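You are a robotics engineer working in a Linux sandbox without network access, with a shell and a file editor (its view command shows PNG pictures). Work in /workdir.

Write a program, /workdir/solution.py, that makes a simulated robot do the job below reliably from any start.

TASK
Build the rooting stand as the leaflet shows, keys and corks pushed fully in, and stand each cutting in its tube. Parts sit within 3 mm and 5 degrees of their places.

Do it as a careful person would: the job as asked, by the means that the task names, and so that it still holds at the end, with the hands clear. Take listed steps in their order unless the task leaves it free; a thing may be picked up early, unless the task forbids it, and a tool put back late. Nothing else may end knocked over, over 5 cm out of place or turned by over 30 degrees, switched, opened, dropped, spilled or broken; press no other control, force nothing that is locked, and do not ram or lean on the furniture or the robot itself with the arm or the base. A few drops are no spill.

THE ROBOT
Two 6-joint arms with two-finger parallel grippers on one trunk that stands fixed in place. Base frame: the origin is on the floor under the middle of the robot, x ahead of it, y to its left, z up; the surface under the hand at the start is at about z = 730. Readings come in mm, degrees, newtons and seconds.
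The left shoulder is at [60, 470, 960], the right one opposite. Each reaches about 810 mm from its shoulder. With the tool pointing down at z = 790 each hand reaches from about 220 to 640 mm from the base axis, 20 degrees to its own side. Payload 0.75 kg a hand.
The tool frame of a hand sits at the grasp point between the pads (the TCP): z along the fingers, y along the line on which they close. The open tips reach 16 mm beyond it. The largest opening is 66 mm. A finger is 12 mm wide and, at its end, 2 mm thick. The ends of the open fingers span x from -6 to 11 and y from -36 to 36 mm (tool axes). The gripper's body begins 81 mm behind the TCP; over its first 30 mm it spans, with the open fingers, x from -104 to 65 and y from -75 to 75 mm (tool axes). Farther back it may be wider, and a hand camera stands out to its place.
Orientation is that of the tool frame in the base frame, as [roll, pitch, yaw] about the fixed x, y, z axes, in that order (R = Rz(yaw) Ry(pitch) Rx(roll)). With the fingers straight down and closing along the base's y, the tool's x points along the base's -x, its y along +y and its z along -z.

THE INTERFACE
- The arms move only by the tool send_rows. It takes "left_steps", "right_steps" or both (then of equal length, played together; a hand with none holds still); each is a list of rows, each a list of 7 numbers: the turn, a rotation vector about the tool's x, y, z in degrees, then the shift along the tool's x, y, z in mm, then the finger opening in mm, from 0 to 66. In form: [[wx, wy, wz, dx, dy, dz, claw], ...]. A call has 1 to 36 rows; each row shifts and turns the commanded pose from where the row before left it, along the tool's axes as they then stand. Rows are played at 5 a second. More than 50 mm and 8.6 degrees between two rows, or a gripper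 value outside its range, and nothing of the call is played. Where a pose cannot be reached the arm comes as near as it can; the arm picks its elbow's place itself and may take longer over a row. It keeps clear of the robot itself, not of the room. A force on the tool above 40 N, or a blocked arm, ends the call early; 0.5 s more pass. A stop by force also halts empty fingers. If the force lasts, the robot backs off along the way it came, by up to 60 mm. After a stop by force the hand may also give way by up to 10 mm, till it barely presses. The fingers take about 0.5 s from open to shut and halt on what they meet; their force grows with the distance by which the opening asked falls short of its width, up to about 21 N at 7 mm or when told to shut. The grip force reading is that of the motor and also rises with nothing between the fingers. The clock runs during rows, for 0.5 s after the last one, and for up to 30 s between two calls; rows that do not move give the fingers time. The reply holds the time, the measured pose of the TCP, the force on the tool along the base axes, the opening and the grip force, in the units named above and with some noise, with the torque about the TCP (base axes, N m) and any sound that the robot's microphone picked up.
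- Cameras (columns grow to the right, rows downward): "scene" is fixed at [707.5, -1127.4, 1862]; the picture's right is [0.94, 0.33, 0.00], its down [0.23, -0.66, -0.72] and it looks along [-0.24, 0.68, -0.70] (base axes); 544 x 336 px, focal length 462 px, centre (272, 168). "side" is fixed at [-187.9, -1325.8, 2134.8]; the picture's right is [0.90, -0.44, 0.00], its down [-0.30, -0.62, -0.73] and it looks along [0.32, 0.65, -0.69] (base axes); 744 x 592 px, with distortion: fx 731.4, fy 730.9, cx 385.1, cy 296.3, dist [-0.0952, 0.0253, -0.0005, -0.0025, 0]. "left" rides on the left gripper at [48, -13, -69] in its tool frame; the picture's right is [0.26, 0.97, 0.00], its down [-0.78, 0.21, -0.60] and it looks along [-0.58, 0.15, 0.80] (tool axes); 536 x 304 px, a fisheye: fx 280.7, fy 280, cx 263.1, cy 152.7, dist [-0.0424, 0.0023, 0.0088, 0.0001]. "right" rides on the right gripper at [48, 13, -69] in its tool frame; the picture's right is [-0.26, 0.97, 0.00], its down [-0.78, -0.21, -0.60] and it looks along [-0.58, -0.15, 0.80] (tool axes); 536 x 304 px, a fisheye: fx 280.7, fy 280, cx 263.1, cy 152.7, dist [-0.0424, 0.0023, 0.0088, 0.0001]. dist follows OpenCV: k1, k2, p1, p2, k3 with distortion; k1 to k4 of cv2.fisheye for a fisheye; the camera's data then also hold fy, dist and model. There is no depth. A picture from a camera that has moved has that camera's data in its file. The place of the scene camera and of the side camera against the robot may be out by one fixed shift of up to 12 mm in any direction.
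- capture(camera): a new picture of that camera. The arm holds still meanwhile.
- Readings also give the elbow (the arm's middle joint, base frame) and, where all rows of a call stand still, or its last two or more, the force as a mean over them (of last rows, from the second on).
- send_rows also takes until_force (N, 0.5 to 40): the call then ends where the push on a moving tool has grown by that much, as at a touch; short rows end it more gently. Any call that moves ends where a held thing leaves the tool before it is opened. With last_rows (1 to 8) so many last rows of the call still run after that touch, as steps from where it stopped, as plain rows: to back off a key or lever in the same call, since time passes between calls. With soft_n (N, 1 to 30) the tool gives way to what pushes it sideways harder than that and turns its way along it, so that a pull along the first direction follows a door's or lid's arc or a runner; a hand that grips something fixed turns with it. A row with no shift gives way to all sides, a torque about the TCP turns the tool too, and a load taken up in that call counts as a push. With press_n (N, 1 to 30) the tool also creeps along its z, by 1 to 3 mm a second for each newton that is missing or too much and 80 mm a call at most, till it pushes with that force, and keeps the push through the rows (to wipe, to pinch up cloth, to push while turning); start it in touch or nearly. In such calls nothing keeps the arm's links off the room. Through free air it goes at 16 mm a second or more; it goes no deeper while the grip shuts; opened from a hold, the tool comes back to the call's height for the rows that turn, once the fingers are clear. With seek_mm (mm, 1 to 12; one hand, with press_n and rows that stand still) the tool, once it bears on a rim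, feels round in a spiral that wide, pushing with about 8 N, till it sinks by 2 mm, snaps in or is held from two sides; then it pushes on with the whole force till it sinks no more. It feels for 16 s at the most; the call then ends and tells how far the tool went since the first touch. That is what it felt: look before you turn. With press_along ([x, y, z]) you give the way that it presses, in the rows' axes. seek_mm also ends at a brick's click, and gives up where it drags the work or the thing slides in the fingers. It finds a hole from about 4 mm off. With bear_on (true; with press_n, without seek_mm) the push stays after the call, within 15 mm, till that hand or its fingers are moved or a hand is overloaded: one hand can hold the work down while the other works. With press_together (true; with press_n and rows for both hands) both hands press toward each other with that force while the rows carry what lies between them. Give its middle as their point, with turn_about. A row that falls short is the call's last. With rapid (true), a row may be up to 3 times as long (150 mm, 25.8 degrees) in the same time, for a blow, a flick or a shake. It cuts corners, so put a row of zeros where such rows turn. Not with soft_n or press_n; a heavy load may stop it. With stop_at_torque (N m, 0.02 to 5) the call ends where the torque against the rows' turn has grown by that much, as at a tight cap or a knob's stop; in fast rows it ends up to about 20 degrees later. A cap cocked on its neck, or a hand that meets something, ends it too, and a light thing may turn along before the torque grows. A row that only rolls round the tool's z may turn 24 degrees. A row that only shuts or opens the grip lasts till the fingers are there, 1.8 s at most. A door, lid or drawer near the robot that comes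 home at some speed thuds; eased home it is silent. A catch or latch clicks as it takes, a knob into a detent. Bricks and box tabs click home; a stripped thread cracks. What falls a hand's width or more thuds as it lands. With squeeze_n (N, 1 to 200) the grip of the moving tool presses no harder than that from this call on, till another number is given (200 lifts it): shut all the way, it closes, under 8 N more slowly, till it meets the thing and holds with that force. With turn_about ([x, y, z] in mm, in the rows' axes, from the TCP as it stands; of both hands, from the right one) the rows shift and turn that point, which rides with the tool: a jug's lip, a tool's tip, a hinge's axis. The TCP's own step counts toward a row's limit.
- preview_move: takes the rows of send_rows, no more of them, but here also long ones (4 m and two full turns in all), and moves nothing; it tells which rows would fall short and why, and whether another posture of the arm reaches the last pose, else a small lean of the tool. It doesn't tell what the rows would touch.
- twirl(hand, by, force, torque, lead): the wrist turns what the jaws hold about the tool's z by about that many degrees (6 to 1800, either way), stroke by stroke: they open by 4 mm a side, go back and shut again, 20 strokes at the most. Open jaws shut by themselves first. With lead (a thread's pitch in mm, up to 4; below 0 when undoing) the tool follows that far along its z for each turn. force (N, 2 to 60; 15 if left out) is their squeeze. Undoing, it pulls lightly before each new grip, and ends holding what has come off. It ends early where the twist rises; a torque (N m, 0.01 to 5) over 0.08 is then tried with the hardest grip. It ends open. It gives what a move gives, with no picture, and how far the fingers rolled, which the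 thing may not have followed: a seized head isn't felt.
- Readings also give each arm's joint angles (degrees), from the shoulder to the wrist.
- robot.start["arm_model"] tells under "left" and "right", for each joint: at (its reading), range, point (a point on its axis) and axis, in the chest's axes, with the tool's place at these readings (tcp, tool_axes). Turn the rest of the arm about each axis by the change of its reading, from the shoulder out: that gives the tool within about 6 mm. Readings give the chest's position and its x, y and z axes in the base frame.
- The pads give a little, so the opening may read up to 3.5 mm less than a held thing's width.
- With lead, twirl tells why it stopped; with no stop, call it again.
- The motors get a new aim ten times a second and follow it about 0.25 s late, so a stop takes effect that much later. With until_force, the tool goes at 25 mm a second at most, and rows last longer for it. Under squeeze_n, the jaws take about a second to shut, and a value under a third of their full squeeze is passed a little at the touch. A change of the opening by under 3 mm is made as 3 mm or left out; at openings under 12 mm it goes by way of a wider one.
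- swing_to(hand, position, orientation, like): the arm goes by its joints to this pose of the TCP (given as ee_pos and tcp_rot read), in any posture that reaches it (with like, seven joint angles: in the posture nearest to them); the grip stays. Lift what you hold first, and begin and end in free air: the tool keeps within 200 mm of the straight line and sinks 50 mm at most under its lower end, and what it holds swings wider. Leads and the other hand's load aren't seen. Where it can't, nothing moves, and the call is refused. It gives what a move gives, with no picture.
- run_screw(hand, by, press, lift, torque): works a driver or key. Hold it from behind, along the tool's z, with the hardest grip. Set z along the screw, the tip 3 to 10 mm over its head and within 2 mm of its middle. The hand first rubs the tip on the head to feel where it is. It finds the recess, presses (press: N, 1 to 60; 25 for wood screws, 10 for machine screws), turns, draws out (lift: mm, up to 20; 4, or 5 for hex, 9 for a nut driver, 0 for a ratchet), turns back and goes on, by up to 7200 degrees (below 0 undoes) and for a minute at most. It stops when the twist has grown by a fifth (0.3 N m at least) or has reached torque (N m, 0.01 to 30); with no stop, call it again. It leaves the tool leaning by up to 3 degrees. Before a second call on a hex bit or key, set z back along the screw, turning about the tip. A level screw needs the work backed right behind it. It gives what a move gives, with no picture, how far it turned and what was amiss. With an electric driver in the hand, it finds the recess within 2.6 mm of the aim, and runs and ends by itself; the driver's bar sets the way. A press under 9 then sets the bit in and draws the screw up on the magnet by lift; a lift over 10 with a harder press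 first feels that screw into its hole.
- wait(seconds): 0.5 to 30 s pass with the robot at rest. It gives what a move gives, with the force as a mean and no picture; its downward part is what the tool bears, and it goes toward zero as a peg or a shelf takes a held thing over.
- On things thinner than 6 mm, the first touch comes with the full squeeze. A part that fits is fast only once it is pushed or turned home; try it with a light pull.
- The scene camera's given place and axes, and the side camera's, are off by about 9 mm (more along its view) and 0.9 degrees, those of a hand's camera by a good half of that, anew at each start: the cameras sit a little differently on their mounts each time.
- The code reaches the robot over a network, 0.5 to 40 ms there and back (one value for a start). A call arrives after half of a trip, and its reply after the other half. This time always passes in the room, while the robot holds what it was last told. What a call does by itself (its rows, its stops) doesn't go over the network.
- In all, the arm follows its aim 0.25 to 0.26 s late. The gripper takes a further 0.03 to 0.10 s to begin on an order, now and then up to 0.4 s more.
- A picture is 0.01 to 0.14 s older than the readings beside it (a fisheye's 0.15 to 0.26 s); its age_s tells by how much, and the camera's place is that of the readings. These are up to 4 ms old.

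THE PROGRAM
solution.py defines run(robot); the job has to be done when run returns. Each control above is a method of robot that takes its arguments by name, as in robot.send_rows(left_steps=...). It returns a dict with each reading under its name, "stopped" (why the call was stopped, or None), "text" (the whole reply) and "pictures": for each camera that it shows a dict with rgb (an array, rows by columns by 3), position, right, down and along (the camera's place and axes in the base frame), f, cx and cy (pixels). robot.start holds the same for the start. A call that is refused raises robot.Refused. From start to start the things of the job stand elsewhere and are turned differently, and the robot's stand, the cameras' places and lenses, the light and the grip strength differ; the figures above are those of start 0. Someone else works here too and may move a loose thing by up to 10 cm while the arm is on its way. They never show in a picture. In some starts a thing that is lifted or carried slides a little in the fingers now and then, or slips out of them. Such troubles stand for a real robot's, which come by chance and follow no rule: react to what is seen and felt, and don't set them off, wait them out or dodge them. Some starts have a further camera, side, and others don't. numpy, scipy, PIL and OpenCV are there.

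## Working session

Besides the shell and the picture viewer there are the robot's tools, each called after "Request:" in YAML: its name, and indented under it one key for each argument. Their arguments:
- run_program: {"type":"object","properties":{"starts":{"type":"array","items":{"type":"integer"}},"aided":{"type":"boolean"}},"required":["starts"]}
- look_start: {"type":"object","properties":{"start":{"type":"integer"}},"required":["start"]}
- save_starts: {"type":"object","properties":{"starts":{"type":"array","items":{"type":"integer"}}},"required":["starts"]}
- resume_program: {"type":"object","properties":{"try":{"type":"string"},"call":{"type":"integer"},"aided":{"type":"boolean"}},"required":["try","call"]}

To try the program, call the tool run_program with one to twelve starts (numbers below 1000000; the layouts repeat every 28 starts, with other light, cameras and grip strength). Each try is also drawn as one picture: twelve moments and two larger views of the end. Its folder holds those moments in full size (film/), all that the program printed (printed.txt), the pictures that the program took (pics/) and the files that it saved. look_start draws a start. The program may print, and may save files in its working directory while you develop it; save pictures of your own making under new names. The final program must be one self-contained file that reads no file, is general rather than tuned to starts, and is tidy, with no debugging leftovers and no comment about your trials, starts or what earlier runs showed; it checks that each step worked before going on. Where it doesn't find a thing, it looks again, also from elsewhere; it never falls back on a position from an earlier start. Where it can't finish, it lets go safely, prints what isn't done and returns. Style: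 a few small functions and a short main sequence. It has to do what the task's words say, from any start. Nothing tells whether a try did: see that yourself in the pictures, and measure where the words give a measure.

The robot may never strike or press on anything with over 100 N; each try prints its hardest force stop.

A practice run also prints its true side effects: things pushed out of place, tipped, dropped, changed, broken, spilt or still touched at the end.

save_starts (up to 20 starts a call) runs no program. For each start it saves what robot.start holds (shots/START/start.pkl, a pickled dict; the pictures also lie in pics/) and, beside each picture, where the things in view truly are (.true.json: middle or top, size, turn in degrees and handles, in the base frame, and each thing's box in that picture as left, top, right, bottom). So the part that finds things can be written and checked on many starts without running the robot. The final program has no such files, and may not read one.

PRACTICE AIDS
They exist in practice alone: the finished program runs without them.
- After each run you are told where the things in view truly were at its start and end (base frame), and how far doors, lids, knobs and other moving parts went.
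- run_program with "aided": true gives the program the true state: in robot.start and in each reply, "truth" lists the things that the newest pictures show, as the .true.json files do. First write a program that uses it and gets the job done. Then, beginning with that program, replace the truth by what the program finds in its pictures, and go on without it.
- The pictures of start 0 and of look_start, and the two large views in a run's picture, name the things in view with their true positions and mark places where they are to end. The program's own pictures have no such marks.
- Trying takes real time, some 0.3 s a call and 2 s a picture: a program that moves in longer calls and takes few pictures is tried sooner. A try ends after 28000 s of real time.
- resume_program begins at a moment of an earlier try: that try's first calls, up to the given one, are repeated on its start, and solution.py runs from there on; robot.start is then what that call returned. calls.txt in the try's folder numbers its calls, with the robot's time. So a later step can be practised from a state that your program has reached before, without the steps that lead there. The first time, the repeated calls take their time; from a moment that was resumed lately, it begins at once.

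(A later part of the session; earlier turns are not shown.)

```bash
cd /workdir; cat src/a_geom.py src/b_parts.py src/c_view.py
```

```text
"""Builds the rooting stand: finds the parts with the hand cameras and fits them one by one.

Lengths are in mm and angles in radians; a pose is a 4x4 matrix in the robot's base frame.
"""
import itertools
from collections import namedtuple
from contextlib import suppress

import cv2
import numpy as np
from numpy.linalg import inv, norm
from scipy.spatial import ConvexHull
from scipy.spatial.transform import Rotation

DEG = np.pi / 180
TABLE = 730.0


# ---------------------------------------------------------------- poses

def pose(turn=(0, 0, 0), place=(0, 0, 0)):
    """Pose from a rotation (vector or matrix) and a place."""
    M = np.eye(4)
    M[:3, :3] = turn if np.ndim(turn) == 2 else cv2.Rodrigues(np.array(turn, float))[0]
    M[:3, 3] = place
    return M


def shift(x=0, y=0, z=0):
    return pose(place=(x, y, z))


def turn(x=0, y=0, z=0):
    return pose((x, y, z))


def spin(axis, angles):
    """Turns about one of the three axes, by one angle or an array of them."""
    M = np.tile(np.eye(4), (*np.shape(angles), 1, 1))
    i, j = (axis + 1) % 3, (axis + 2) % 3
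    M[..., i, i] = M[..., j, j] = np.cos(angles)
    M[..., j, i], M[..., i, j] = np.sin(angles), -np.sin(angles)
    return M


def circle(count):
    return spin(2, np.arange(count) * 2 * np.pi / count)


def apply(M, points):
    """The points as placed by a pose, or by each of an array of poses."""
    points = np.asarray(points)
    return points @ M[..., :3, :3].swapaxes(-1, -2) + (M[..., None, :3, 3] if M.ndim > 2 else M[:3, 3])


def rotvec(M):
    return Rotation.from_matrix(M[:3, :3]).as_rotvec()


def glide(start, end, count):
    """So many poses in even steps from the start to the end, with the end."""
    D = inv(start) @ end
    return np.array([start @ pose(rotvec(D) * t, D[:3, 3] * t) for t in np.arange(1, count + 1) / count])


def unit(v):
    return v / (norm(v, axis=-1, keepdims=True) + 1e-9)


def adjoint(M):
    """Takes a small (shift, turn) in the frame M to one about the base origin."""
    R = M[:3, :3]
    A = np.zeros((6, 6))
    A[:3, :3] = A[3:, 3:] = R
    A[:3, 3:] = np.cross(M[:3, 3], R.T).T
    return A


class Slack:
    """An uncertain small shift and turn in a chain of poses, with its spread in mm and degrees."""

    def __init__(self, mm=0, degrees=0):
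        self.x = np.zeros(6)
        self.keep(mm, degrees)

    def keep(self, mm, degrees):
        """Takes the present value as the expected one, with a new spread."""
        self.expected = self.x
        self.spread = np.r_[np.ones(3) * mm, np.ones(3) * degrees * DEG]

    @property
    def pose(self):
        return pose(self.x[3:], self.x[:3])


def follow(chain):
    """The pose at the end of a chain of poses and slacks, and the frame of each slack."""
    M, frames = np.eye(4), {}
    for link in chain:
        if isinstance(link, Slack):
            M = frames[link] = M @ link.pose
        else:
            M = M @ link
    return M, frames


# ---------------------------------------------------------------- shapes

BEVELS = unit(np.array([d for d in itertools.product(range(-2, 3), repeat=3) if 2 in np.abs(d)]))


def box(x0, x1, y0, y1, z0, z1):
    return np.array(list(itertools.product((x0, x1), (y0, y1), (z0, z1))), float)


def squared(*levels):
    """Corners of a piece given by (z, half length, half width) at some heights."""
    return np.concatenate([box(-a, a, -b, b, z, z)[::2] for z, a, b in levels])


def turned(*levels):
    """Corners of a round piece given by (z, radius) at some heights."""
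    a = np.arange(32) * np.pi / 16
    return np.concatenate([np.c_[r * np.cos(a), r * np.sin(a), z + 0 * a] for z, r in levels])


def hull_edges(hull, step):
    """Rows of (point, direction, the normals of both faces) along the edges of a convex piece."""
    rows = []
    for i, k in np.ndindex(hull.neighbors.shape):
        j = hull.neighbors[i, k]
        n1, n2 = hull.equations[i, :3], hull.equations[j, :3]
        if i < j and n1 @ n2 < .9995:
            a, b = hull.points[np.delete(hull.simplices[i], k)]
            n = max(1, round(norm(b - a) / step))
            along = a + (np.arange(n)[:, None] + .5) / n * (b - a)
            rows.append(np.c_[along, np.tile(np.r_[unit(np.cross(n1, n2)), n1, n2], (n, 1))])
    return np.concatenate(rows)


class Solid:
    """Convex pieces less convex holes, with points along the edges that a camera may see."""

    def __init__(self, pieces, holes=(), step=2.5):
        hulls = [ConvexHull(p) for p in (*pieces, *holes)]
        planes = [np.unique(h.equations.round(5), axis=0) for h in hulls]
        self.pieces, self.holes = planes[:len(pieces)], planes[len(pieces):]
        self.bevelled = [np.r_[p, np.c_[BEVELS, -(corners @ BEVELS.T).max(0)]] for p, corners in zip(planes, pieces)]
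        self.corners = np.concatenate(pieces)
        self.low, self.high = self.corners.min(0), self.corners.max(0)
        edges = [hull_edges(h, step) for h in hulls]
        self.piece_middle = np.concatenate([h.points.mean(0) + 0 * e[:, :3] for h, e in zip(hulls, edges)])
        self.frames = [e[::4, :3] for e in edges[:len(pieces)]]
        outer = np.concatenate([np.full(len(e), i < len(pieces)) for i, e in enumerate(edges)])
        P, D, N1, N2 = np.split(np.concatenate(edges), 4, 1)
        around = np.arange(16) * np.pi / 8 + .1
        filled = sum(self.distance(P + .3 * (np.cos(a) * N1 + np.sin(a) * np.cross(D, N1))) < 0 for a in around)
        smooth = (N1 * N2).sum(1) > .93
        keep = np.where(smooth, outer & (abs(self.distance(P)) < .05), filled % 8 > 0)
        self.P, self.D, self.N1, self.N2, self.smooth = (a[keep] for a in (P, D, N1, N2, smooth))
        self.piece_middle = self.piece_middle[keep]
        self.jutting = (outer & (filled < 8) | smooth)[keep]

    def distance(self, points, closely=False):
        """Signed distance of points from the surface; off the corners it is too small, unless reckoned closely."""
        flat = points.reshape(-1, 3).T
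        d = np.min([(p[:, :3] @ flat + p[:, 3:]).max(0) for p in (self.bevelled if closely else self.pieces)], 0)
        for p in self.holes:
            d = np.maximum(d, -(p[:, :3] @ flat + p[:, 3:]).max(0))
        return d.reshape(points.shape[:-1])

    def hides(self, points, eye):
        """Which points lie behind this solid, seen from the eye."""
        u = unit(eye - points) + 1e-9
        a, b = (self.low - points) / u, (self.high - points) / u
        near = np.maximum(np.minimum(a, b).max(1), .4)
        far = np.minimum(np.maximum(a, b).min(1), norm(eye - points, axis=1))
        hit = far > near + .3
        if hit.any():
            t = near[hit, None] + (far - near)[hit, None] * np.linspace(.1, .99, 14) ** 1.6
            hit[hit] = self.distance(points[hit, None] + u[hit, None] * t[..., None]).min(1) < -.03
        return hit

    def facing(self, eyes):
        """How far each eye lies in front of the two faces at each edge point."""
        return [eyes @ N.T - (self.P * N).sum(1) for N in (self.N1, self.N2)]

    def edges(self, eye, rim_only):
        """Points and directions of the edges and rounded outlines that face the eye."""
        a, b = self.facing(eye)
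        keep = np.where(self.smooth | rim_only, a * b < 0, ~self.jutting | (a > 0) | (b > 0))
        return self.P[keep], self.D[keep] * np.sign(b[keep, None])


# ---------------------------------------------------------------- parts

SOCKETS = (-52, 0, 52)
MORTISES = (-95, 95)
FINGER = [np.r_[box(-.5, 9.6, -.6, .2, 13, 13), box(-16, 18, 3.4, 20.5, -31.4, -31.4)],
          np.r_[box(-16, 18, 3.4, 20.5, -31.4, -31.4), box(-27, 29, 3.4, 27, -61, -51)]]


def finger_pieces(opening):
    """Corners of both fingertips, then of both fingers' roots, in the tool's frame."""
    return [(piece + [0, opening / 2, 0]) * [1, side, 1] for piece in FINGER for side in (1, -1)]


def plate(width, height, slot, depth):
    sockets = [turned((max(height - 12, 0), 13.4), (height, 13.4)) + [x, 0, 0] for x in SOCKETS]
    slots = [box(x - 6.45, x + 6.45, -slot / 2, slot / 2, height - depth, height) for x in MORTISES]
    return Solid([box(-115, 115, -width / 2, width / 2, 0, height)], sockets + slots)


class Kind:
    """What like parts share. A part's origin is the middle of its foot, as it stands when fitted."""

    def __init__(self, name, colour, solid, symmetry=1, lies=(), falls=(), bulk=None, hull=None, mark=None, fixture=False):
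        self.name, self.colour, self.solid, self.bulk = name, colour, solid, bulk or solid
        self.glass, self.symmetries = colour == "glass", circle(symmetry)
        corners = solid.corners if mark is None else mark
        self.middle, self.extent = (corners.min(0) + corners.max(0)) / 2, np.ptp(corners, axis=0)
        self.size = norm(self.extent)
        self.hull = hull or Solid([corners], step=self.size / 30)
        self.all_rests = np.array([turn(*np.radians(r)) for r in ((0, 0, 0), *lies, *falls)])
        self.rests = self.all_rests[:1 + len(lies)]
        self.headings = spin(2, np.array([-.2, 0, .2])) if fixture else circle(24)
        self.perch = (0, 0) if fixture else (12, 12) if bulk else (0, 14)

    def allow_falls(self):
        """From now on, such parts are also looked for as they may lie after a fall."""
        self.rests, self.perch = self.all_rests, (0, 14)

    def tilts(self, poses):
        """About which axes such a part may be turned: what stands on its foot stands level."""
        free = (poses[..., 2, 2] < .999) | (self is KEY)
        return np.stack([free, free, free | True], -1)


BASE = Kind("base", "wood", plate(76, 20, 26.7, 15), 2)
WIDE_RAIL = Kind("wide rail", "wood", plate(54, 10, 38.7, 10), 2)
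NARROW_RAIL = Kind("narrow rail", "dark wood", plate(44, 10, 26.7, 10), 2)
UPRIGHT = Kind("upright", "wood", Solid(
    [squared((0, 4.5, 11.5), (2, 6, 13), (98.8, 6, 13), (100.8, 4.4, 11.4)), box(-6, 6, -26, 26, 14.4, 36.4),
     box(-6, 6, -19, 19, 30, 69)], [box(-6, 6, -5.55, 5.55, 80, 91.1)]), 2, falls=[(0, 90, 0)])
KEY = Kind("key", "brown", Solid(
    [box(-22.3, -5.8, -6.8, 6.8, 0, 21.8), np.r_[box(-7, 20.8, -5, 5, 0, 9.9), box(22.3, 22.3, -3.5, 3.5, 1.3, 8.5)]]),
    1, [(90, 0, 0), (-90, 0, 0)], [(0, -90, 0), (180, -15, 0)])
TUBE = Kind("tube", "glass", Solid([turned((0, 9), (5, 12.8), (100, 12.8))], [turned((-2000, 9), (100, 11.3))]),
            24, [(0, 55, 0), (0, 89, 0)])
END_FOR_END = shift(z=100) @ turn(x=np.pi)
CORK = Kind("cork", "wood", Solid(
    [turned((0, 8.9), (10.6, 10.8)), turned((10.3, 14.4), (21, 14.4))], [turned((18.6, 4), (21, 6.3))]),
    24, [(0, 62, 0)], [(180, 0, 0)])
STEM = turned((0, 2.8), (142, 2.8))
LEAVES = squared((126, 4, 1), (142, 24, 2), (172, 4, 2))
CROWN = squared((127, 4, 3), (140, 25, 5), (158, 27, 5), (175, 10, 4))
CUTTINGS = [Kind(f"{c} cutting", c, Solid([STEM]), 2, (), [(90, 0, 0)], Solid([STEM, CROWN]), Solid([STEM, LEAVES]), LEAVES)
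            for c in ("green", "purple", "red")]
BARE_STEM = Solid([turned((112, 2.8), (136, 2.8))], step=1.5)
MAT = box(-164, 164, -106, 106, 0, 8)
LEFT_MAT = Kind("mat with the holder", "mat", Solid(
    [box(-164, 164, -107.5, 107.5, 0, 8), box(6, 138, -95, -63, 7, 13)]
    + [box(x - 19.5, x + 19.5, -91.7, -66.3, 12, 27) for x in (28, 116)]), mark=MAT, fixture=True)
RIGHT_MAT = Kind("mat with the racks", "mat", Solid(
    [box(-164.5, 164.5, -104.5, 104.5, 0, 8), box(-119.4, 80.6, 47.4, 91.4, 7, 34), box(-139, 139, -84.5, -48.3, 7, 44.5)],
    [turned((12, 13.4), (34, 13.4)) + [x - 19.4, 69.4, 0] for x in (-68, 0, 68)]), mark=MAT, fixture=True)
TRAY = Kind("tray", "brown", Solid([box(-150, 150, -110, 110, 0, 38)]), fixture=True)
SHEET = pose((0, 30 * DEG, 0), (0, 0, 2))
LEAFLET = Kind("leaflet", "brown", Solid([np.r_[apply(SHEET, box(0, 1, -210, 210, 0, 297)), box(0, 150, -210, 210, 0, 0)]]),
               mark=apply(SHEET, box(0, 1, -190, -11, 17, 77)), fixture=True)
GAP = Kind("gap before the table", "", Solid([box(-140, 0, y, y + 100, -2, -1) for y in range(-500, 600, 100)], step=10))
CLUTTER = Kind("other things", "", Solid([box(x, x + 110, 140, 300, 0, 60) for x in range(-190, 250, 110)], step=10))

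# Where a part may be pinched: the point, the degrees from its y at which the fingers close, and the width there.
PINCHES = {
    BASE: [((x, 25.7, 17), 0, 24.6) for x in SOCKETS] + [((26, 0, 17), 90, 25.2)],
    UPRIGHT: [((0, 0, 58), 0, 38), ((0, 0, 58), 90, 12)],
    WIDE_RAIL: [((0, 0, 7), 0, 54)],
    NARROW_RAIL: [((0, 0, 7), 0, 44)],
    KEY: [((-14, 0, 14), 0, 13.6), ((-14, 0, 19), 90, 16.5)],
    TUBE: [((0, 0, z), 0, 25.6) for z in (89, 55, 10)],
    CORK: [((0, 0, 16.5), 0, 28.6)],
    **{kind: [((0, y, 104), angle, 5.6) for y, angle in ((0, 90), (2.5, 90), (-2.5, 90), (0, 70), (0, 110), (0, 50), (0, 130))]
       for kind in CUTTINGS}}

# How a part may be put down on the way: its turns about x and y on the table, and holes in the racks.
SET_DOWN = {KEY: [(0, 0), (25, 0), (-25, 0), (90, 0), (-90, 0)], TUBE: [(0, 90), (0, 72)],
            CORK: [(0, 0), (0, 62)]}
RACK_HOLES = {TUBE: [(x - 19.4, 69.4, 12) for x in (-68, 0, 68)],
              **{kind: [(x, -66.4, 12) for x in (-98, 0, 98)] for kind in CUTTINGS}}


class Part:
    """A thing that lies loose, or that is carried by an arm or by another part."""

    def __init__(self, kind, M, holder=None):
        self.kind, self.match, self.likeness = kind, 0, 0
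        self.give, self.origin, self.misses = 0, None, []
        self.put(M, holder)

    def put(self, M, holder=None, mm=(4, 4, 2), degrees=(1, 1, 4), pivot=None):
        """Sets the pose, and how far it may be out along and about the pivot's axes."""
        pivot = shift(*apply(M, self.kind.middle)) if pivot is None else pivot
        self.holder, self.slack = holder, Slack(mm, degrees)
        self.links = [inv(holder.pose) @ pivot if holder else pivot, self.slack, inv(pivot) @ M]

    def chain_in(self, view):
        if self.holder is view.arm:
            return view.hand_chain + self.links
        return self.chain

    def pose_in(self, view):
        return follow(self.chain_in(view))[0]

    @property
    def chain(self):
        return (self.holder.chain if self.holder else []) + self.links

    @property
    def pose(self):
        return follow(self.chain)[0]

    @property
    def middle(self):
        return apply(self.pose, self.kind.middle)

    @property
    def seen(self):
        """Whether the pictures of the last fit bear this pose out."""
        return self.match > {TUBE: .645, CORK: .48}.get(self.kind, .57) and self.likeness > .15 + 2.5 * max(.57 - self.match, 0)

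    def covers(self, point):
        return self.kind.hull.distance(apply(inv(self.pose), point)) < 6


# ---------------------------------------------------------------- pictures

# Middle and spread of log(red / green), log(blue / green) and log(green), counted from the table's.
COLOURS = {"table": ((0, 0, -.1), (.07, .1, .8)), "grey": ((.12, .21, -.5), (.07, .09, .4)),
           "wood": ((.39, -.23, -.2), (.15, .19, .7)), "dark wood": ((.41, .03, -.65), (.2, .2, .65)),
           "ground": ((.08, .1, -.35), (.2, .25, .7)),
           "brown": ((.55, -.15, -.6), (.35, .6, 1.2)), "green": ((-.3, -.65, -.4), (.25, .4, .9)),
           "purple": ((.62, .7, -1.1), (.3, .35, 1)), "red": ((1.2, .15, -1.3), (.5, .3, 1)),
           "black": ((.15, .15, -1.9), (.3, .3, 1.2))}


class View:
    """A hand camera's picture, with the chain of poses that leads to the hand."""

    def __init__(self, picture, arm):
        self.arm, self.opening, self.blockers = arm, arm.width, arm.partner.body
        self.hand_slack = Slack(.4, .1)
        self.hand_chain = [*arm.chain, self.hand_slack]
        self.chain = [*self.hand_chain, *arm.mount]
        self.focal = np.array([picture["f"], picture["fy"]])
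        self.centre = np.array([picture["cx"], picture["cy"]])
        self.lens = np.r_[picture["dist"][::-1], 1]
        self.rgb = cv2.GaussianBlur(picture["rgb"].astype(np.float32), (0, 0), .6)
        self.shades = {}
        self.update()
        self.mask_fingers()

    def update(self):
        self.pose = follow(self.chain)[0]
        self.hand = follow(self.hand_chain)[0]
        self.eye = self.pose[:3, 3]

    def mask_fingers(self):
        """Marks the pixels that neither a finger nor the picture's border spoils."""
        self.free = np.zeros(self.rgb.shape[:2], np.uint8)
        self.free[4:-4, 4:-4] = 1
        for piece in finger_pieces(self.opening):
            pixels = self.project(apply(self.hand, piece))
            cv2.fillConvexPoly(self.free, cv2.convexHull(pixels.round().astype(np.int32)), 0)
        self.free = cv2.erode(self.free, np.ones((7, 7), np.uint8))

    def tones(self):
        red, green, blue = cv2.split(np.log(self.rgb + 6))
        return np.dstack([red - green, blue - green, green])

    def shade(self, colour):
        """How much each pixel is of this colour (0 to 255). Glass is what slightly tints the table or a mat."""
        if colour not in self.shades:
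            tones = self.tones() - self.arm.table_tone
            if colour == "glass":
                cyan = cv2.GaussianBlur(.57 * tones[..., 1] - tones[..., 0], (0, 0), .7)
                plain = np.float32(abs(cyan) < .04)
                cyan -= cv2.blur(cyan * plain, (61, 61)) / (cv2.blur(plain, (61, 61)) + .05)
                share = np.clip(np.maximum(cyan, -.6 * cyan) / .04 - .25, 0, 1)
            elif colour == "mat":
                share = .5 + self.shade("grey") / 510 - self.shade("table") / 510
            else:
                middle, spread = COLOURS[colour]
                share = 1 / (1 + (((tones - middle) / spread) ** 2).sum(2) ** 3)
            self.shades[colour] = (255 * share).astype(np.uint8)
        return self.shades[colour]

    def grain(self, blur):
        """How clearly the picture changes along one direction at each pixel, as cosine and sine of twice its angle."""
        if blur not in self.shades:
            dy, dx = np.gradient(np.log(self.rgb + 25), axis=(0, 1))
            sums = np.dstack([(dx * dx - dy * dy).sum(2), 2 * (dx * dy).sum(2), (dx * dx + dy * dy).sum(2)])
            sums = cv2.GaussianBlur(sums * self.free[..., None] / np.sqrt(sums[..., 2:] + 1e-3), (0, 0), blur)
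            self.shades[blur] = sums[..., :2] / (sums[..., 2:] + .03 / blur)
        return self.shades[blur]

    def unexplained(self, parts, ground_only):
        """Marks the free pixels that none of these parts covers."""
        mask = self.free * (self.shade("ground") > 128 if ground_only else np.uint8(1))
        for part in parts:
            for frame in part.kind.solid.frames[part.kind.colour == "mat":]:
                points = apply(part.pose_in(self), frame)
                if (ahead := (points - self.eye) @ self.pose[:3, 2] > 0).any():
                    cv2.fillConvexPoly(mask, cv2.convexHull(self.project(points[ahead]).round().astype(np.int32)), 0)
        return cv2.erode(mask, np.ones((5, 5), np.uint8))

    def project(self, points):
        C = (points - self.eye) @ self.pose[:3, :3]
        r = np.hypot(C[..., 0], C[..., 1]) + 1e-9
        a = np.minimum(np.arctan2(r, C[..., 2]), 1.5)
        return C[..., :2] * (a * np.polyval(self.lens, a * a) / r)[..., None] * self.focal + self.centre

    def ray(self, pixels):
        u = (pixels - self.centre) / self.focal
        a = bent = norm(u, axis=-1, keepdims=True)
        for _ in range(5):
            a = bent / np.polyval(self.lens, a * a)
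        return np.concatenate([unit(u) * np.sin(a), np.cos(a)], -1) @ self.pose[:3, :3].T

    def normals(self, points, directions):
        """Pixels of edge points, and the picture directions across the edges."""
        pixels = self.project(points)
        return pixels, unit(self.project(points + .2 * directions) - pixels)[..., ::-1] * [1, -1]

    def edge_offsets(self, pixels, across, reach, colour, faint=False):
        """How far across each expected edge the picture has one (or this colour ends), and how sure that is."""
        s = np.linspace(-1, 1, 25) * max(3.5, 2.5 * reach)
        line = pixels[:, None] + across[:, None] * s[:, None]
        image = self.shade(colour) if colour else self.rgb
        values = sum(sample(image, line + t * across[:, None, ::-1] * [1, -1]) / 3 for t in (-1.3, 0, 1.3))
        fall = values[:, :-2] - values[:, 2:]
        slope = np.maximum(fall, 0) if colour else norm(fall, axis=2) / (s[2] - s[0])
        a, b, c = slope[:, :-2], slope[:, 1:-1], slope[:, 2:]
        at = s[2:-2] + (s[1] - s[0]) * np.clip((a - c) / np.minimum(2 * (a - 2 * b + c), -1e-9), -1, 1)
        contrast = (b / (800 if colour else values[:, 2:-2].mean(2) + 25)) ** 2
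        weight = ((b > a) & (b >= c)) * contrast / (contrast + (.001 if faint else .007)) * np.exp(-.5 * (at / reach) ** 2)
        total = weight.sum(1) + 1e-9
        return (weight * at).sum(1) / total, total / (total + .15)


def sample(image, pixels):
    """The image's values at any array of pixels; zero outside."""
    flat = np.zeros((-(-pixels[..., 0].size // 1024), 1024, 2), np.float32)
    flat.reshape(-1, 2)[:pixels[..., 0].size] = pixels.reshape(-1, 2)
    values = cv2.remap(image, flat, None, cv2.INTER_LINEAR).reshape(-1, *image.shape[2:])
    return values[:pixels[..., 0].size].reshape(*pixels.shape[:-1], *image.shape[2:])


def seen_edges(view, part, others, rim_only=False):
    """The part's edge points and directions that nothing hides in this view."""
    M = part.pose_in(view)
    P, D = (part.kind.hull if rim_only else part.kind.solid).edges(apply(inv(M), view.eye), rim_only)
    keep = sample(view.free, view.project(apply(M, P))) > 0 if part.kind.name != "finger" else P[:, 2] > -29
    for other in (*others, *view.blockers):
        if keep.any() and not other.kind.glass and not (rim_only and other is part):
            back = inv(other.pose_in(view))
            keep[keep] = ~other.kind.solid.hides(apply(back @ M, P[keep]), apply(back, view.eye))
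    return P[keep], D[keep]


def adjust(views, parts, slacks, others=(), reaches=(3, 2, 2, 1.5, 1.5, 1, 1, 1), roughly=False):
    """Sets the slacks so that the parts' edges meet those in the pictures; gives how well they do (0 to 1)."""
    columns = {s: slice(6 * i, 6 * i + 6) for i, s in enumerate(slacks)}
    spread = np.concatenate([s.spread for s in slacks]) + 1e-6
    for step, reach in enumerate(reaches):
        if step % 3 == 0:
            edges = {(v, p): seen_edges(v, p, {*parts, *others}, roughly) for v in views for p in parts}
        H, g = np.diag(spread ** -2), np.concatenate([s.expected - s.x for s in slacks]) / spread ** 2
        found = [np.zeros(3)]
        for (view, part), (P, D) in edges.items():
            if len(P) < 6:
                continue
            M, part_frames = follow(part.chain_in(view))
            P = apply(M, P)
            pixels, across = view.normals(P, D @ M[:3, :3].T)
            offset, weight = view.edge_offsets(pixels, across, reach, roughly and part.kind.colour, part.kind.glass)
            found.append(weight * np.exp(-.5 * offset ** 2))
            pull = np.stack([((view.project(P + e) - pixels) * across).sum(1) for e in np.eye(3) * .01], 1) / .01
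            A = np.zeros((6, len(g)))
            for sign, frames in ((1, part_frames), (-1, follow(view.chain)[1])):
                for slack in frames.keys() & columns.keys():
                    A[:, columns[slack]] += sign * adjoint(frames[slack])
            J = np.c_[pull, np.cross(P, pull)]
            weighted = J.T * weight / (1 + reach) ** 2
            H += A.T @ (weighted @ J) @ A
            g += A.T @ (weighted @ offset)
        change = np.linalg.solve(H * spread * spread[:, None], g * spread) * spread
        for slack in slacks:
            slack.x = slack.x + change[columns[slack]]
        for view in views:
            view.update()
    return np.concatenate(found).mean()
```

```bash
cd /workdir; cat src/d_arm.py src/e_find.py
```

```text
# ---------------------------------------------------------------- arms

SHOULDERS = {"left": (60.3, 469.7, 959.8), "right": (60.3, -469.7, 959.8)}
LINKS = ((0, 0, 0), (0, 0, 0), (59.5, 0, 300), (0, 0, 299.7), (0, 0, 0), (0, 0, 199.6))
AXES = (2, 1, 1, 2, 1, 2)
JOINT_LOW = np.radians([-120, -60, 17, -130, 12, -170])
JOINT_HIGH = np.radians([120, 70, 165, 130, 124, 170])
JOINT_PLAY = np.radians([.16, .9, .48, .15, .22, .17])

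HAND_BULK = Kind("hand", "", Solid([np.r_[box(-1, 10, -16, 16, 13, 13), box(-27, 29, -42, 42, -78, -60)],
                                    box(-104, 70, -75, 75, -135, -78), box(-50, 50, -50, 50, -250, -135)], step=50))
FOREARM = Kind("forearm", "", Solid([box(-45, 45, -45, 45, -40, 330)], step=50))


def tool_pose(side, joints, count=6):
    """The tool's pose, or that of the link after so many joints."""
    M = shift(*SHOULDERS[side])
    for i, (link, axis) in enumerate(zip(LINKS[:count], AXES)):
        M = M @ shift(*link) @ spin(axis, joints[..., i])
    return M


def joints_for(side, M):
    """Joint angles for tool poses; a pose out of reach gives a straight elbow."""
    x, y, z = np.moveaxis(M[..., :3, 3] - LINKS[5][2] * M[..., :3, 2] - SHOULDERS[side], -1, 0)
    upper, fore, crook = norm(LINKS[2]), LINKS[3][2], np.arctan2(LINKS[2][0], LINKS[2][2])
    bend = np.arccos(np.clip((x * x + y * y + z * z - upper ** 2 - fore ** 2) / (2 * upper * fore), -1, 1))
    waist = np.arctan2(y, x)
    lean = np.arctan2(np.hypot(x, y), z) - np.arctan2(fore * np.sin(bend), upper + fore * np.cos(bend))
    W = spin(1, -lean - bend) @ spin(2, -waist) @ M
    return np.stack([waist, lean - crook, bend + crook, np.arctan2(W[..., 1, 2], W[..., 0, 2]),
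                     np.arccos(np.clip(W[..., 2, 2], -1, 1)), np.arctan2(W[..., 2, 1], -W[..., 2, 0])], -1)


def sag(joints):
    """How far the arm's weight draws each joint from its aim."""
    upper, fore, hand = np.sin([joints[..., 1] + .2, joints[..., 1:3].sum(-1), joints[..., [1, 2, 4]].sum(-1)])
    return np.stack([0 * hand, .85 * upper + .55 * fore + .15 * hand, .25 * fore + .07 * hand, 0 * hand, .4 * hand, 0 * hand], -1) * DEG


def camera_pose(picture):
    axes = np.c_[picture["right"], picture["down"], picture["along"]]
    return pose(Rotation.from_matrix(axes).as_matrix(), picture["position"])


class Arm:
    """One arm. Its poses are true ones: the joints' readings plus offsets that the pictures give."""

    def __init__(self, robot, side, sounds):
        self.robot, self.side, self.sounds, self.partner = robot, side, sounds, self
        self.offsets = [Slack(0, np.eye(3)[axis] * d) for axis, d in zip(AXES, (.5, .5, .5, 2, 2, 3))]
        self.mount = [inv(self.read_pose(robot.start)) @ camera_pose(robot.start["pictures"][side]), Slack(5, .4)]
        self.take(robot.start)
        self.aim, self.aim_known, self.opening = self.reading - sag(self.reading), True, 66

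    def read_pose(self, reply):
        rotation = Rotation.from_euler("xyz", reply[f"{self.side}_tcp_rot"], degrees=True)
        return pose(rotation.as_matrix(), reply[f"{self.side}_ee_pos"])

    def take(self, reply):
        self.reading = joints_for(self.side, self.read_pose(reply))
        self.force, self.posture = np.array(reply[f"{self.side}_contact_force"]), list(reply[f"{self.side}_joint angles"])
        self.width, self.partner.width = (reply[f"{arm.side}_gripper_width"] for arm in (self, self.partner))
        self.sounds += (reply.get("heard") or "").replace(",", " ").split()

    @property
    def joints(self):
        return self.reading + [s.x.sum() for s in self.offsets]

    @property
    def pose(self):
        return tool_pose(self.side, self.joints)

    @property
    def chain(self):
        links = [(shift(*link) @ spin(axis, q), s) for link, axis, q, s in zip(LINKS, AXES, self.reading, self.offsets)]
        return [shift(*SHOULDERS[self.side]), *itertools.chain(*links)]

    @property
    def body(self):
        return [Part(HAND_BULK, self.pose), Part(FOREARM, tool_pose(self.side, self.joints, 3))]

    def look(self):
        picture = self.robot.capture(camera=self.side)["pictures"][self.side]
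        self.reading = joints_for(self.side, camera_pose(picture) @ inv(self.mount[0]))
        return View(picture, self)

    def send(self, aims, **options):
        """Plays a row for each of these aims of the joints; tells whether all were played."""
        aims = sweep(self.side, [self.aim, *aims], 46, 8)
        for start in range(0, len(aims), 36):
            poses = tool_pose(self.side, np.array([self.aim, *aims[start:start + 36]]))
            rows = [np.r_[rotvec(D) / DEG, D[:3, 3], self.opening].tolist() for D in inv(poses[:-1]) @ poses[1:]]
            reply = self.robot.send_rows(**{f"{self.side}_steps": rows}, **options)
            self.take(reply)
            self.aim = aims[start:start + 36][-1]
            if reply["stopped"] or "out of reach" in reply["text"] or "press_n" in options:
                self.aim, self.aim_known = self.reading - sag(self.reading), False
                return False
        return True

    def follow(self, path, touching=False, **options):
        """Goes through joint angles, leading each joint by the play of its friction."""
        path = np.array([self.joints, *path])
        earlier = path[np.maximum(np.arange(1, len(path)) - 2, 0)]
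        lead = JOINT_PLAY * np.clip((path[1:] - earlier) / (.12 * DEG), -1, 1)
        aims = path[1:] + self.reading - self.joints - sag(path[1:]) + lead
        done = self.send([*aims, aims[-1]], **options)
        if done and not touching and norm(self.force) < 22:
            self.correct_aim(lead[-1])
        return done

    def correct_aim(self, lead):
        """The robot doesn't tell its aim, so it is reckoned from where the joints come to rest in free air."""
        off, moved = self.reading - sag(self.reading) + lead - self.aim, abs(lead) / JOINT_PLAY
        usual = .4 * DEG + JOINT_PLAY * (1.5 - .5 * moved)
        self.aim = self.aim + np.clip(.4 * moved * off, off - usual, off + usual)

    def renew_aim(self):
        """Gives the robot the aim outright, if a press or a stop has left it unknown."""
        if not self.aim_known:
            M = tool_pose(self.side, self.aim)
            angles = Rotation.from_matrix(M[:3, :3]).as_euler("xyz", degrees=True)
            with suppress(self.robot.Refused):
                self.take(self.robot.swing_to(hand=self.side, position=M[:3, 3].tolist(), orientation=angles.tolist(), like=self.posture))
                self.aim_known = True

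    def line(self, target, step=10, **options):
        """Goes straight to a pose of the tool."""
        D = inv(self.pose) @ target
        count = int(max(norm(D[:3, 3]) / step, norm(rotvec(D)) / (4 * DEG))) + 1
        return self.follow(joints_for(self.side, glide(self.pose, target, count)), **options)

    def miss(self, target):
        """How far the fingertips and what lies around them are from a pose."""
        return norm(apply(self.pose - target, box(-40, 40, 0, 0, 0, 50)), axis=1).max()

    def settle(self, target, tolerance, tries=5):
        """Goes to a pose, again and again till it is this near or clearly held up; gives what is missing."""
        for i in range(tries):
            if not self.line(target) or not tolerance < self.miss(target) < (7 if i else 15):
                break
        return self.miss(target)

    def grip(self, opening, **options):
        if opening != self.opening:
            self.opening = float(opening)
            self.send([self.aim] * 4, **options)


def sweep(side, corners, mm=34, degrees=6.8):
    """Joint angles in small steps along straight lines in joint space."""
    path = []
    for a, b in zip(corners, corners[1:]):
        M = tool_pose(side, np.linspace(a, b, 11))
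        D = inv(M[:-1]) @ M[1:]
        pace = max(norm(D[:, :3, 3], axis=1).max() / mm, Rotation.from_matrix(D[:, :3, :3]).magnitude().max() / DEG / degrees)
        path += list(np.linspace(a, b, int(max(10 * pace, abs(b - a).max() / DEG / degrees)) + 2)[1:])


# ---------------------------------------------------------------- finding things

RANDOM = np.random.default_rng(0)


def likeness(kind, poses, masks):
    """For each pose, how much more of the kind's colour lies inside its outline than around it."""
    hull, sums = kind.hull, np.zeros((3, 2, len(poses)))
    fraction = np.arange(len(hull.P)) * .618 % 1
    for view, mask in masks.items():
        a, b = hull.facing(apply(inv(poses), [view.eye])[:, 0])
        rim = np.flatnonzero(a * b < 0)
        which, edge = np.divmod(rim, len(hull.P))
        outward = unit(abs(b.flat[rim])[:, None] * hull.N1[edge] + abs(a.flat[rim])[:, None] * hull.N2[edge])
        P, t = hull.P[edge], fraction[edge, None]
        points = np.array([P + (hull.piece_middle[edge] - P) * (.05 + .7 * t * t), P + outward * (1 + 9 * t * t)])
        pixels = view.project(np.einsum("nij,knj->kni", poses[which, :3, :3], points) + poses[which, :3, 3])
        seen = sample(mask, pixels) * min(1, 250 / norm(poses[:, :3, 3].mean(0) - view.eye))
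        for i, values in enumerate((seen * sample(view.shade(kind.colour), pixels) / 255, seen, 0 * seen + 1)):
            sums[i] += [np.bincount(which, v, len(poses)) for v in values]
    inside, around = sums[0] / (sums[1] + .08 * sums[2] + 1)
    return inside - around


def resting(kind, turns, middles):
    """Poses with these turns and middles, lifted or lowered to lie on the table or a little above it."""
    poses = turns.copy()
    poses[:, :3, 3] = middles - apply(turns, [kind.middle])[:, 0]
    foot = apply(poses, kind.solid.corners)[..., 2].min(1)
    poses[:, 2, 3] += np.clip(foot, *np.add(TABLE, kind.perch)) - foot
    return poses


def blobs(kind, views, masks, area, count):
    """The places where all views show a patch of the kind's colour."""
    x, y = np.meshgrid(np.arange(*area[:2], 4.), np.arange(*area[2:], 4.))
    width = np.median(kind.extent) / 4
    heights = resting(kind, kind.rests, np.zeros(3))[:, 2] @ [*kind.middle, 1]
    found = []
    for z in np.unique((heights // 6) * 6 + 3 + np.ptp(kind.perch) // 2):
        pixels = [v.project(np.dstack([x, y, z + 0 * x])) for v in views]
        seen = np.array([sample(m, p) for m, p in zip(masks.values(), pixels)], float)
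        share = sum(sample(v.shade(kind.colour), p) * s for v, p, s in zip(views, pixels, seen))
        share /= seen.sum(0) + .08 * len(views)
        patch = cv2.GaussianBlur(share, (0, 0), width / 4) - cv2.GaussianBlur(share, (0, 0), width)
        peaks = patch >= cv2.dilate(patch, np.ones((7, 7)))
        found += zip(patch[peaks], x[peaks], y[peaks], itertools.repeat(z))
    places = []
    for _, *place in sorted(found, reverse=True):
        if len(places) < count and all(norm(np.subtract(place, p)) > 25 for p in places):
            places.append(np.array(place))
    return places


def scatter(kind, poses, step, count):
    """The poses, each with random neighbours that are off by about this share of the kind's size."""
    poses = poses.repeat(count, 0)
    steps = RANDOM.normal(size=(len(poses), 6)) * step * (np.arange(len(poses)) % count > 0)[:, None]
    turns = np.tile(np.eye(4), (len(poses), 1, 1))
    turns[:, :3, :3] = Rotation.from_rotvec(steps[:, 3:] * kind.tilts(poses) * 1.5).as_matrix() @ poses[:, :3, :3]
    middles = kind.middle + steps[:, None, :3] * (kind.extent + kind.size / 5)
    return resting(kind, turns, apply(poses, middles)[:, 0])


def climb(kind, turns, place, masks, steps):
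    """The likeliest pose near these turns and this place, by ever smaller random steps, with its likeness."""
    poses = scatter(kind, resting(kind, turns, place), 1.5 * steps[0], 1 + int(1200 * steps[0]) // len(turns))
    for step in steps:
        best = np.argsort(-likeness(kind, poses, masks))[:2 + int(step * 50)]
        poses = scatter(kind, poses[best], step, 12)
    scores = likeness(kind, poses, masks)
    return scores.max(), poses[scores.argmax()]


def best_views(views, place, count=8):
    """The nearest views that show this place."""
    around = place + box(-20, 20, -20, 20, -5, 15)
    return sorted(views, key=lambda v: norm(v.eye - place) / (sample(v.free, v.project(around)).mean() + .01))[:count]


def search(kind, views, known, area, count=1, sure=True):
    """Parts of this kind in the area that no known part accounts for, the likeliest first."""
    masks = {v: v.unexplained([] if kind in CUTTINGS else known, kind.glass) for v in views}
    guesses = []
    for place in blobs(kind, views, masks, area, 3 * count + 3):
        near = {v: masks[v] for v in best_views(views, place)}
        turns = (kind.headings[:, None] @ kind.rests).reshape(-1, 4, 4)
        guesses.append((*climb(kind, turns, place, near, (.1, .08, .06, .04)), near))
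    found = []
    for score, M, near in sorted(guesses, key=lambda g: -g[0]):
        middle = apply(M, kind.middle)
        if len(found) < count and score > .1 and not any(p.covers(middle) for p in found):
            tries = [polish(kind, headings @ rest, middle, near, known)
                     for rest in kind.rests for headings in np.array_split(kind.headings, 2)]
            part = max(tries, key=lambda p: p.match + p.likeness)
            if (part.seen or not sure) and not any(p.covers(part.middle) for p in found):
                found.append(part)
    return found


def polish(kind, turns, middle, masks, known):
    """The part that fits best near this place, first by its colour and then by its edges."""
    return refit(kind, climb(kind, turns, middle, masks, np.geomspace(.08, .015, 7))[1], masks, known)


def refit(kind, M, masks, known):
    """The part whose edges fit best near this pose."""
    part = Part(kind, M)
    part.put(M, mm=4, degrees=kind.tilts(M) * 8 + (2 if kind in CUTTINGS else .05))
    part.match = adjust(list(masks), [part], [part.slack], known, np.geomspace(3, 1, 9))
    part.likeness = likeness(kind, part.pose[None], masks)[0]
    return part


def alignment(view, points, directions, poses, blur):
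    """For each pose, how well these edges run along those of the picture."""
    pixels, across = view.normals(apply(poses, points), directions @ poses[:, :3, :3].swapaxes(1, 2))
    x, y = np.moveaxis(across, -1, 0)
    seen = sample(view.free, pixels)
    along = (sample(view.grain(blur), pixels) * np.dstack([x * x - y * y, 2 * x * y])).sum(2)
    return (along * seen).sum(1) / (seen.sum(1) + .3 * len(points))


def slips(group, views, frame, spread, others):
    """Some moves in the plane of the frame's x and y after which these parts' edges lie well in the pictures."""
    outlines = {}
    for view in views:
        edges = [(inv(frame) @ part.pose, *seen_edges(view, part, others)) for part in group]
        P = np.concatenate([apply(M, P) for M, P, _ in edges])
        D = np.concatenate([D @ M[:3, :3].T for M, _, D in edges])
        if len(P) > 10:
            outlines[view] = P[::1 + len(P) // 150], D[::1 + len(P) // 150]
    for share in (.3, .6, 1, 2) if outlines else ():
        best = np.zeros((1, 3))
        for step, blur, count in ((share, 5, 700), (.25, 3, 30), (.12, 3, 30), (.06, 1.5, 30)):
            best = (best[:8, None] + RANDOM.normal(size=(count, 3)) * step).reshape(-1, 3)
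            moves = spin(2, best[:, 2] * spread[2] * DEG)
            moves[:, :2, 3] = best[:, :2] * spread[:2]
            scores = np.mean([alignment(v, *outline, frame @ moves, blur) for v, outline in outlines.items()], 0)
            order = np.argsort(.008 * (best ** 2).sum(1) - scores)
            best = best[order]
        yield frame @ moves[order[0]] @ inv(frame), .01 + .008 * (best[0] ** 2).sum()


def track(group, views, others, frame, spread, mm, degrees, enough):
    """Fits the group's first part anew, with what it carries. Unless it matches well enough, it may have slipped."""
    part, before, fits = group[0], group[0].pose, []
    slacks = [*(p.slack for p in group[1:]), *(v.hand_slack for v in views[:-1])]

    def restore(M, values):
        part.put(M, part.holder)
        for slack, x in zip(slacks, values):
            slack.x = x
        for view in views:
            view.update()

    values = [s.x for s in slacks]
    for move, doubt in itertools.chain([(np.eye(4), 0)], slips(group, views, frame, spread, others)):
        part.put(move @ before, part.holder, mm, degrees, move @ frame)
        match = adjust(views, group, [part.slack, *slacks], others, np.geomspace(4, 1, 9))
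        fits.append((match - doubt, part.pose, [s.x for s in slacks]))
        restore(before, values)
        if match > enough:
            break
    part.match, *best = max(fits, key=lambda fit: fit[0])
    restore(*best)


def shows(part, place, views):
    """Whether the pictures show that a part is there in the stand, and not just edges like its own."""
    masks = {v: v.free for v in views}
    if part.kind in CUTTINGS:
        stem = Kind("stem", part.kind.colour, BARE_STEM, hull=BARE_STEM)
        return likeness(stem, place @ np.array([shift(x - 4, y - 4) for x, y in np.ndindex(9, 9)]), masks).max() > .15
    if part.kind is CORK:
        return likeness(CORK, part.pose[None], masks)[0] > .12
    return part.match > (.65 if part.kind is KEY else .6)


def learn_colours(arm, views):
    """Finds the table's tone in the arm's camera: the commonest of the greenest pixels."""
    tones = np.concatenate([v.tones()[v.free > 0][::20] for v in views])
    greenness = -tones[:, :2].sum(1)
    arm.table_tone = np.median(tones[abs(greenness - np.percentile(greenness, 90)) < .06], 0)


def fit_fingers(arm, views):
    """Finds where the camera sits on the hand from the fingers in its pictures."""
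    fingers = [Part(Kind("finger", "black", Solid([tip])), arm.pose, arm) for tip in finger_pieces(views[0].opening)[:2]]
    adjust(views, fingers, arm.mount[1:], reaches=np.geomspace(25, 3, 12), roughly=True)
    adjust(views, fingers, arm.mount[1:], reaches=np.geomspace(3, 1, 6))
    arm.mount[1].keep(.3, .4)
    for view in views:
        view.mask_fingers()


def level(part, height, mm=6, degrees=3):
    """Takes the part as standing level at this height over the table."""
    M = part.pose
    flat = pose((0, 0, np.arctan2(M[1, 0], M[0, 0])), (*M[:2, 3], TABLE + height))
    part.put(flat, mm=(mm, mm, .2), degrees=(.02, .02, degrees))
    return part


def table_edge(views):
    """The x at which the table begins."""
    x, y = np.meshgrid(np.arange(180., 360), np.arange(-400., 450, 10))
    pixels = [v.project(np.dstack([x, y, TABLE + 0 * x])) for v in views]
    votes = sum(sample(v.free, p) * (sample(np.maximum(v.shade("table"), v.shade("grey")), p) - 128.) for v, p in zip(views, pixels))
    return np.percentile(x[0, np.cumsum(votes, 1).argmin(1)], 30)


def calibrate(arms, views):
    """Finds the joints' offsets and the cameras' places from the large flat things, and gives those things."""
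    for arm in arms:
        own = [v for v in views if v.arm is arm]
        learn_colours(arm, own)
        fit_fingers(arm, own)
    slacks = [s for arm in arms for s in (*arm.offsets, arm.mount[1])]
    parts = [level(search(BASE, views, [], (280, 680, -160, 260), sure=False)[0], 0, 15, 6)]
    adjust(views, parts, slacks + [parts[0].slack], reaches=np.geomspace(20, 3, 15), roughly=True)
    adjust(views, parts, slacks + [parts[0].slack], reaches=np.geomspace(4, 1.5, 9))
    y = parts[0].middle[1]
    for kind, height, area in ((WIDE_RAIL, 8, (300, 680, y + 60, 560)), (NARROW_RAIL, 8, (300, 680, y + 60, 560)),
                               (LEFT_MAT, 0, (300, 680, y + 60, 560)), (RIGHT_MAT, 0, (300, 680, -440, y - 60))):
        parts.append(level(search(kind, views, parts, area, sure=False)[0], height))
    slacks += [p.slack for p in parts]
    adjust(views, parts, slacks, reaches=np.geomspace(10, 3, 6), roughly=True)
    adjust(views, parts, slacks, reaches=np.geomspace(4, 1.5, 9))
    adjust(views, parts, slacks + [v.hand_slack for v in views], reaches=(1.5, 1, 1, 1, 1, 1))
    return parts
```

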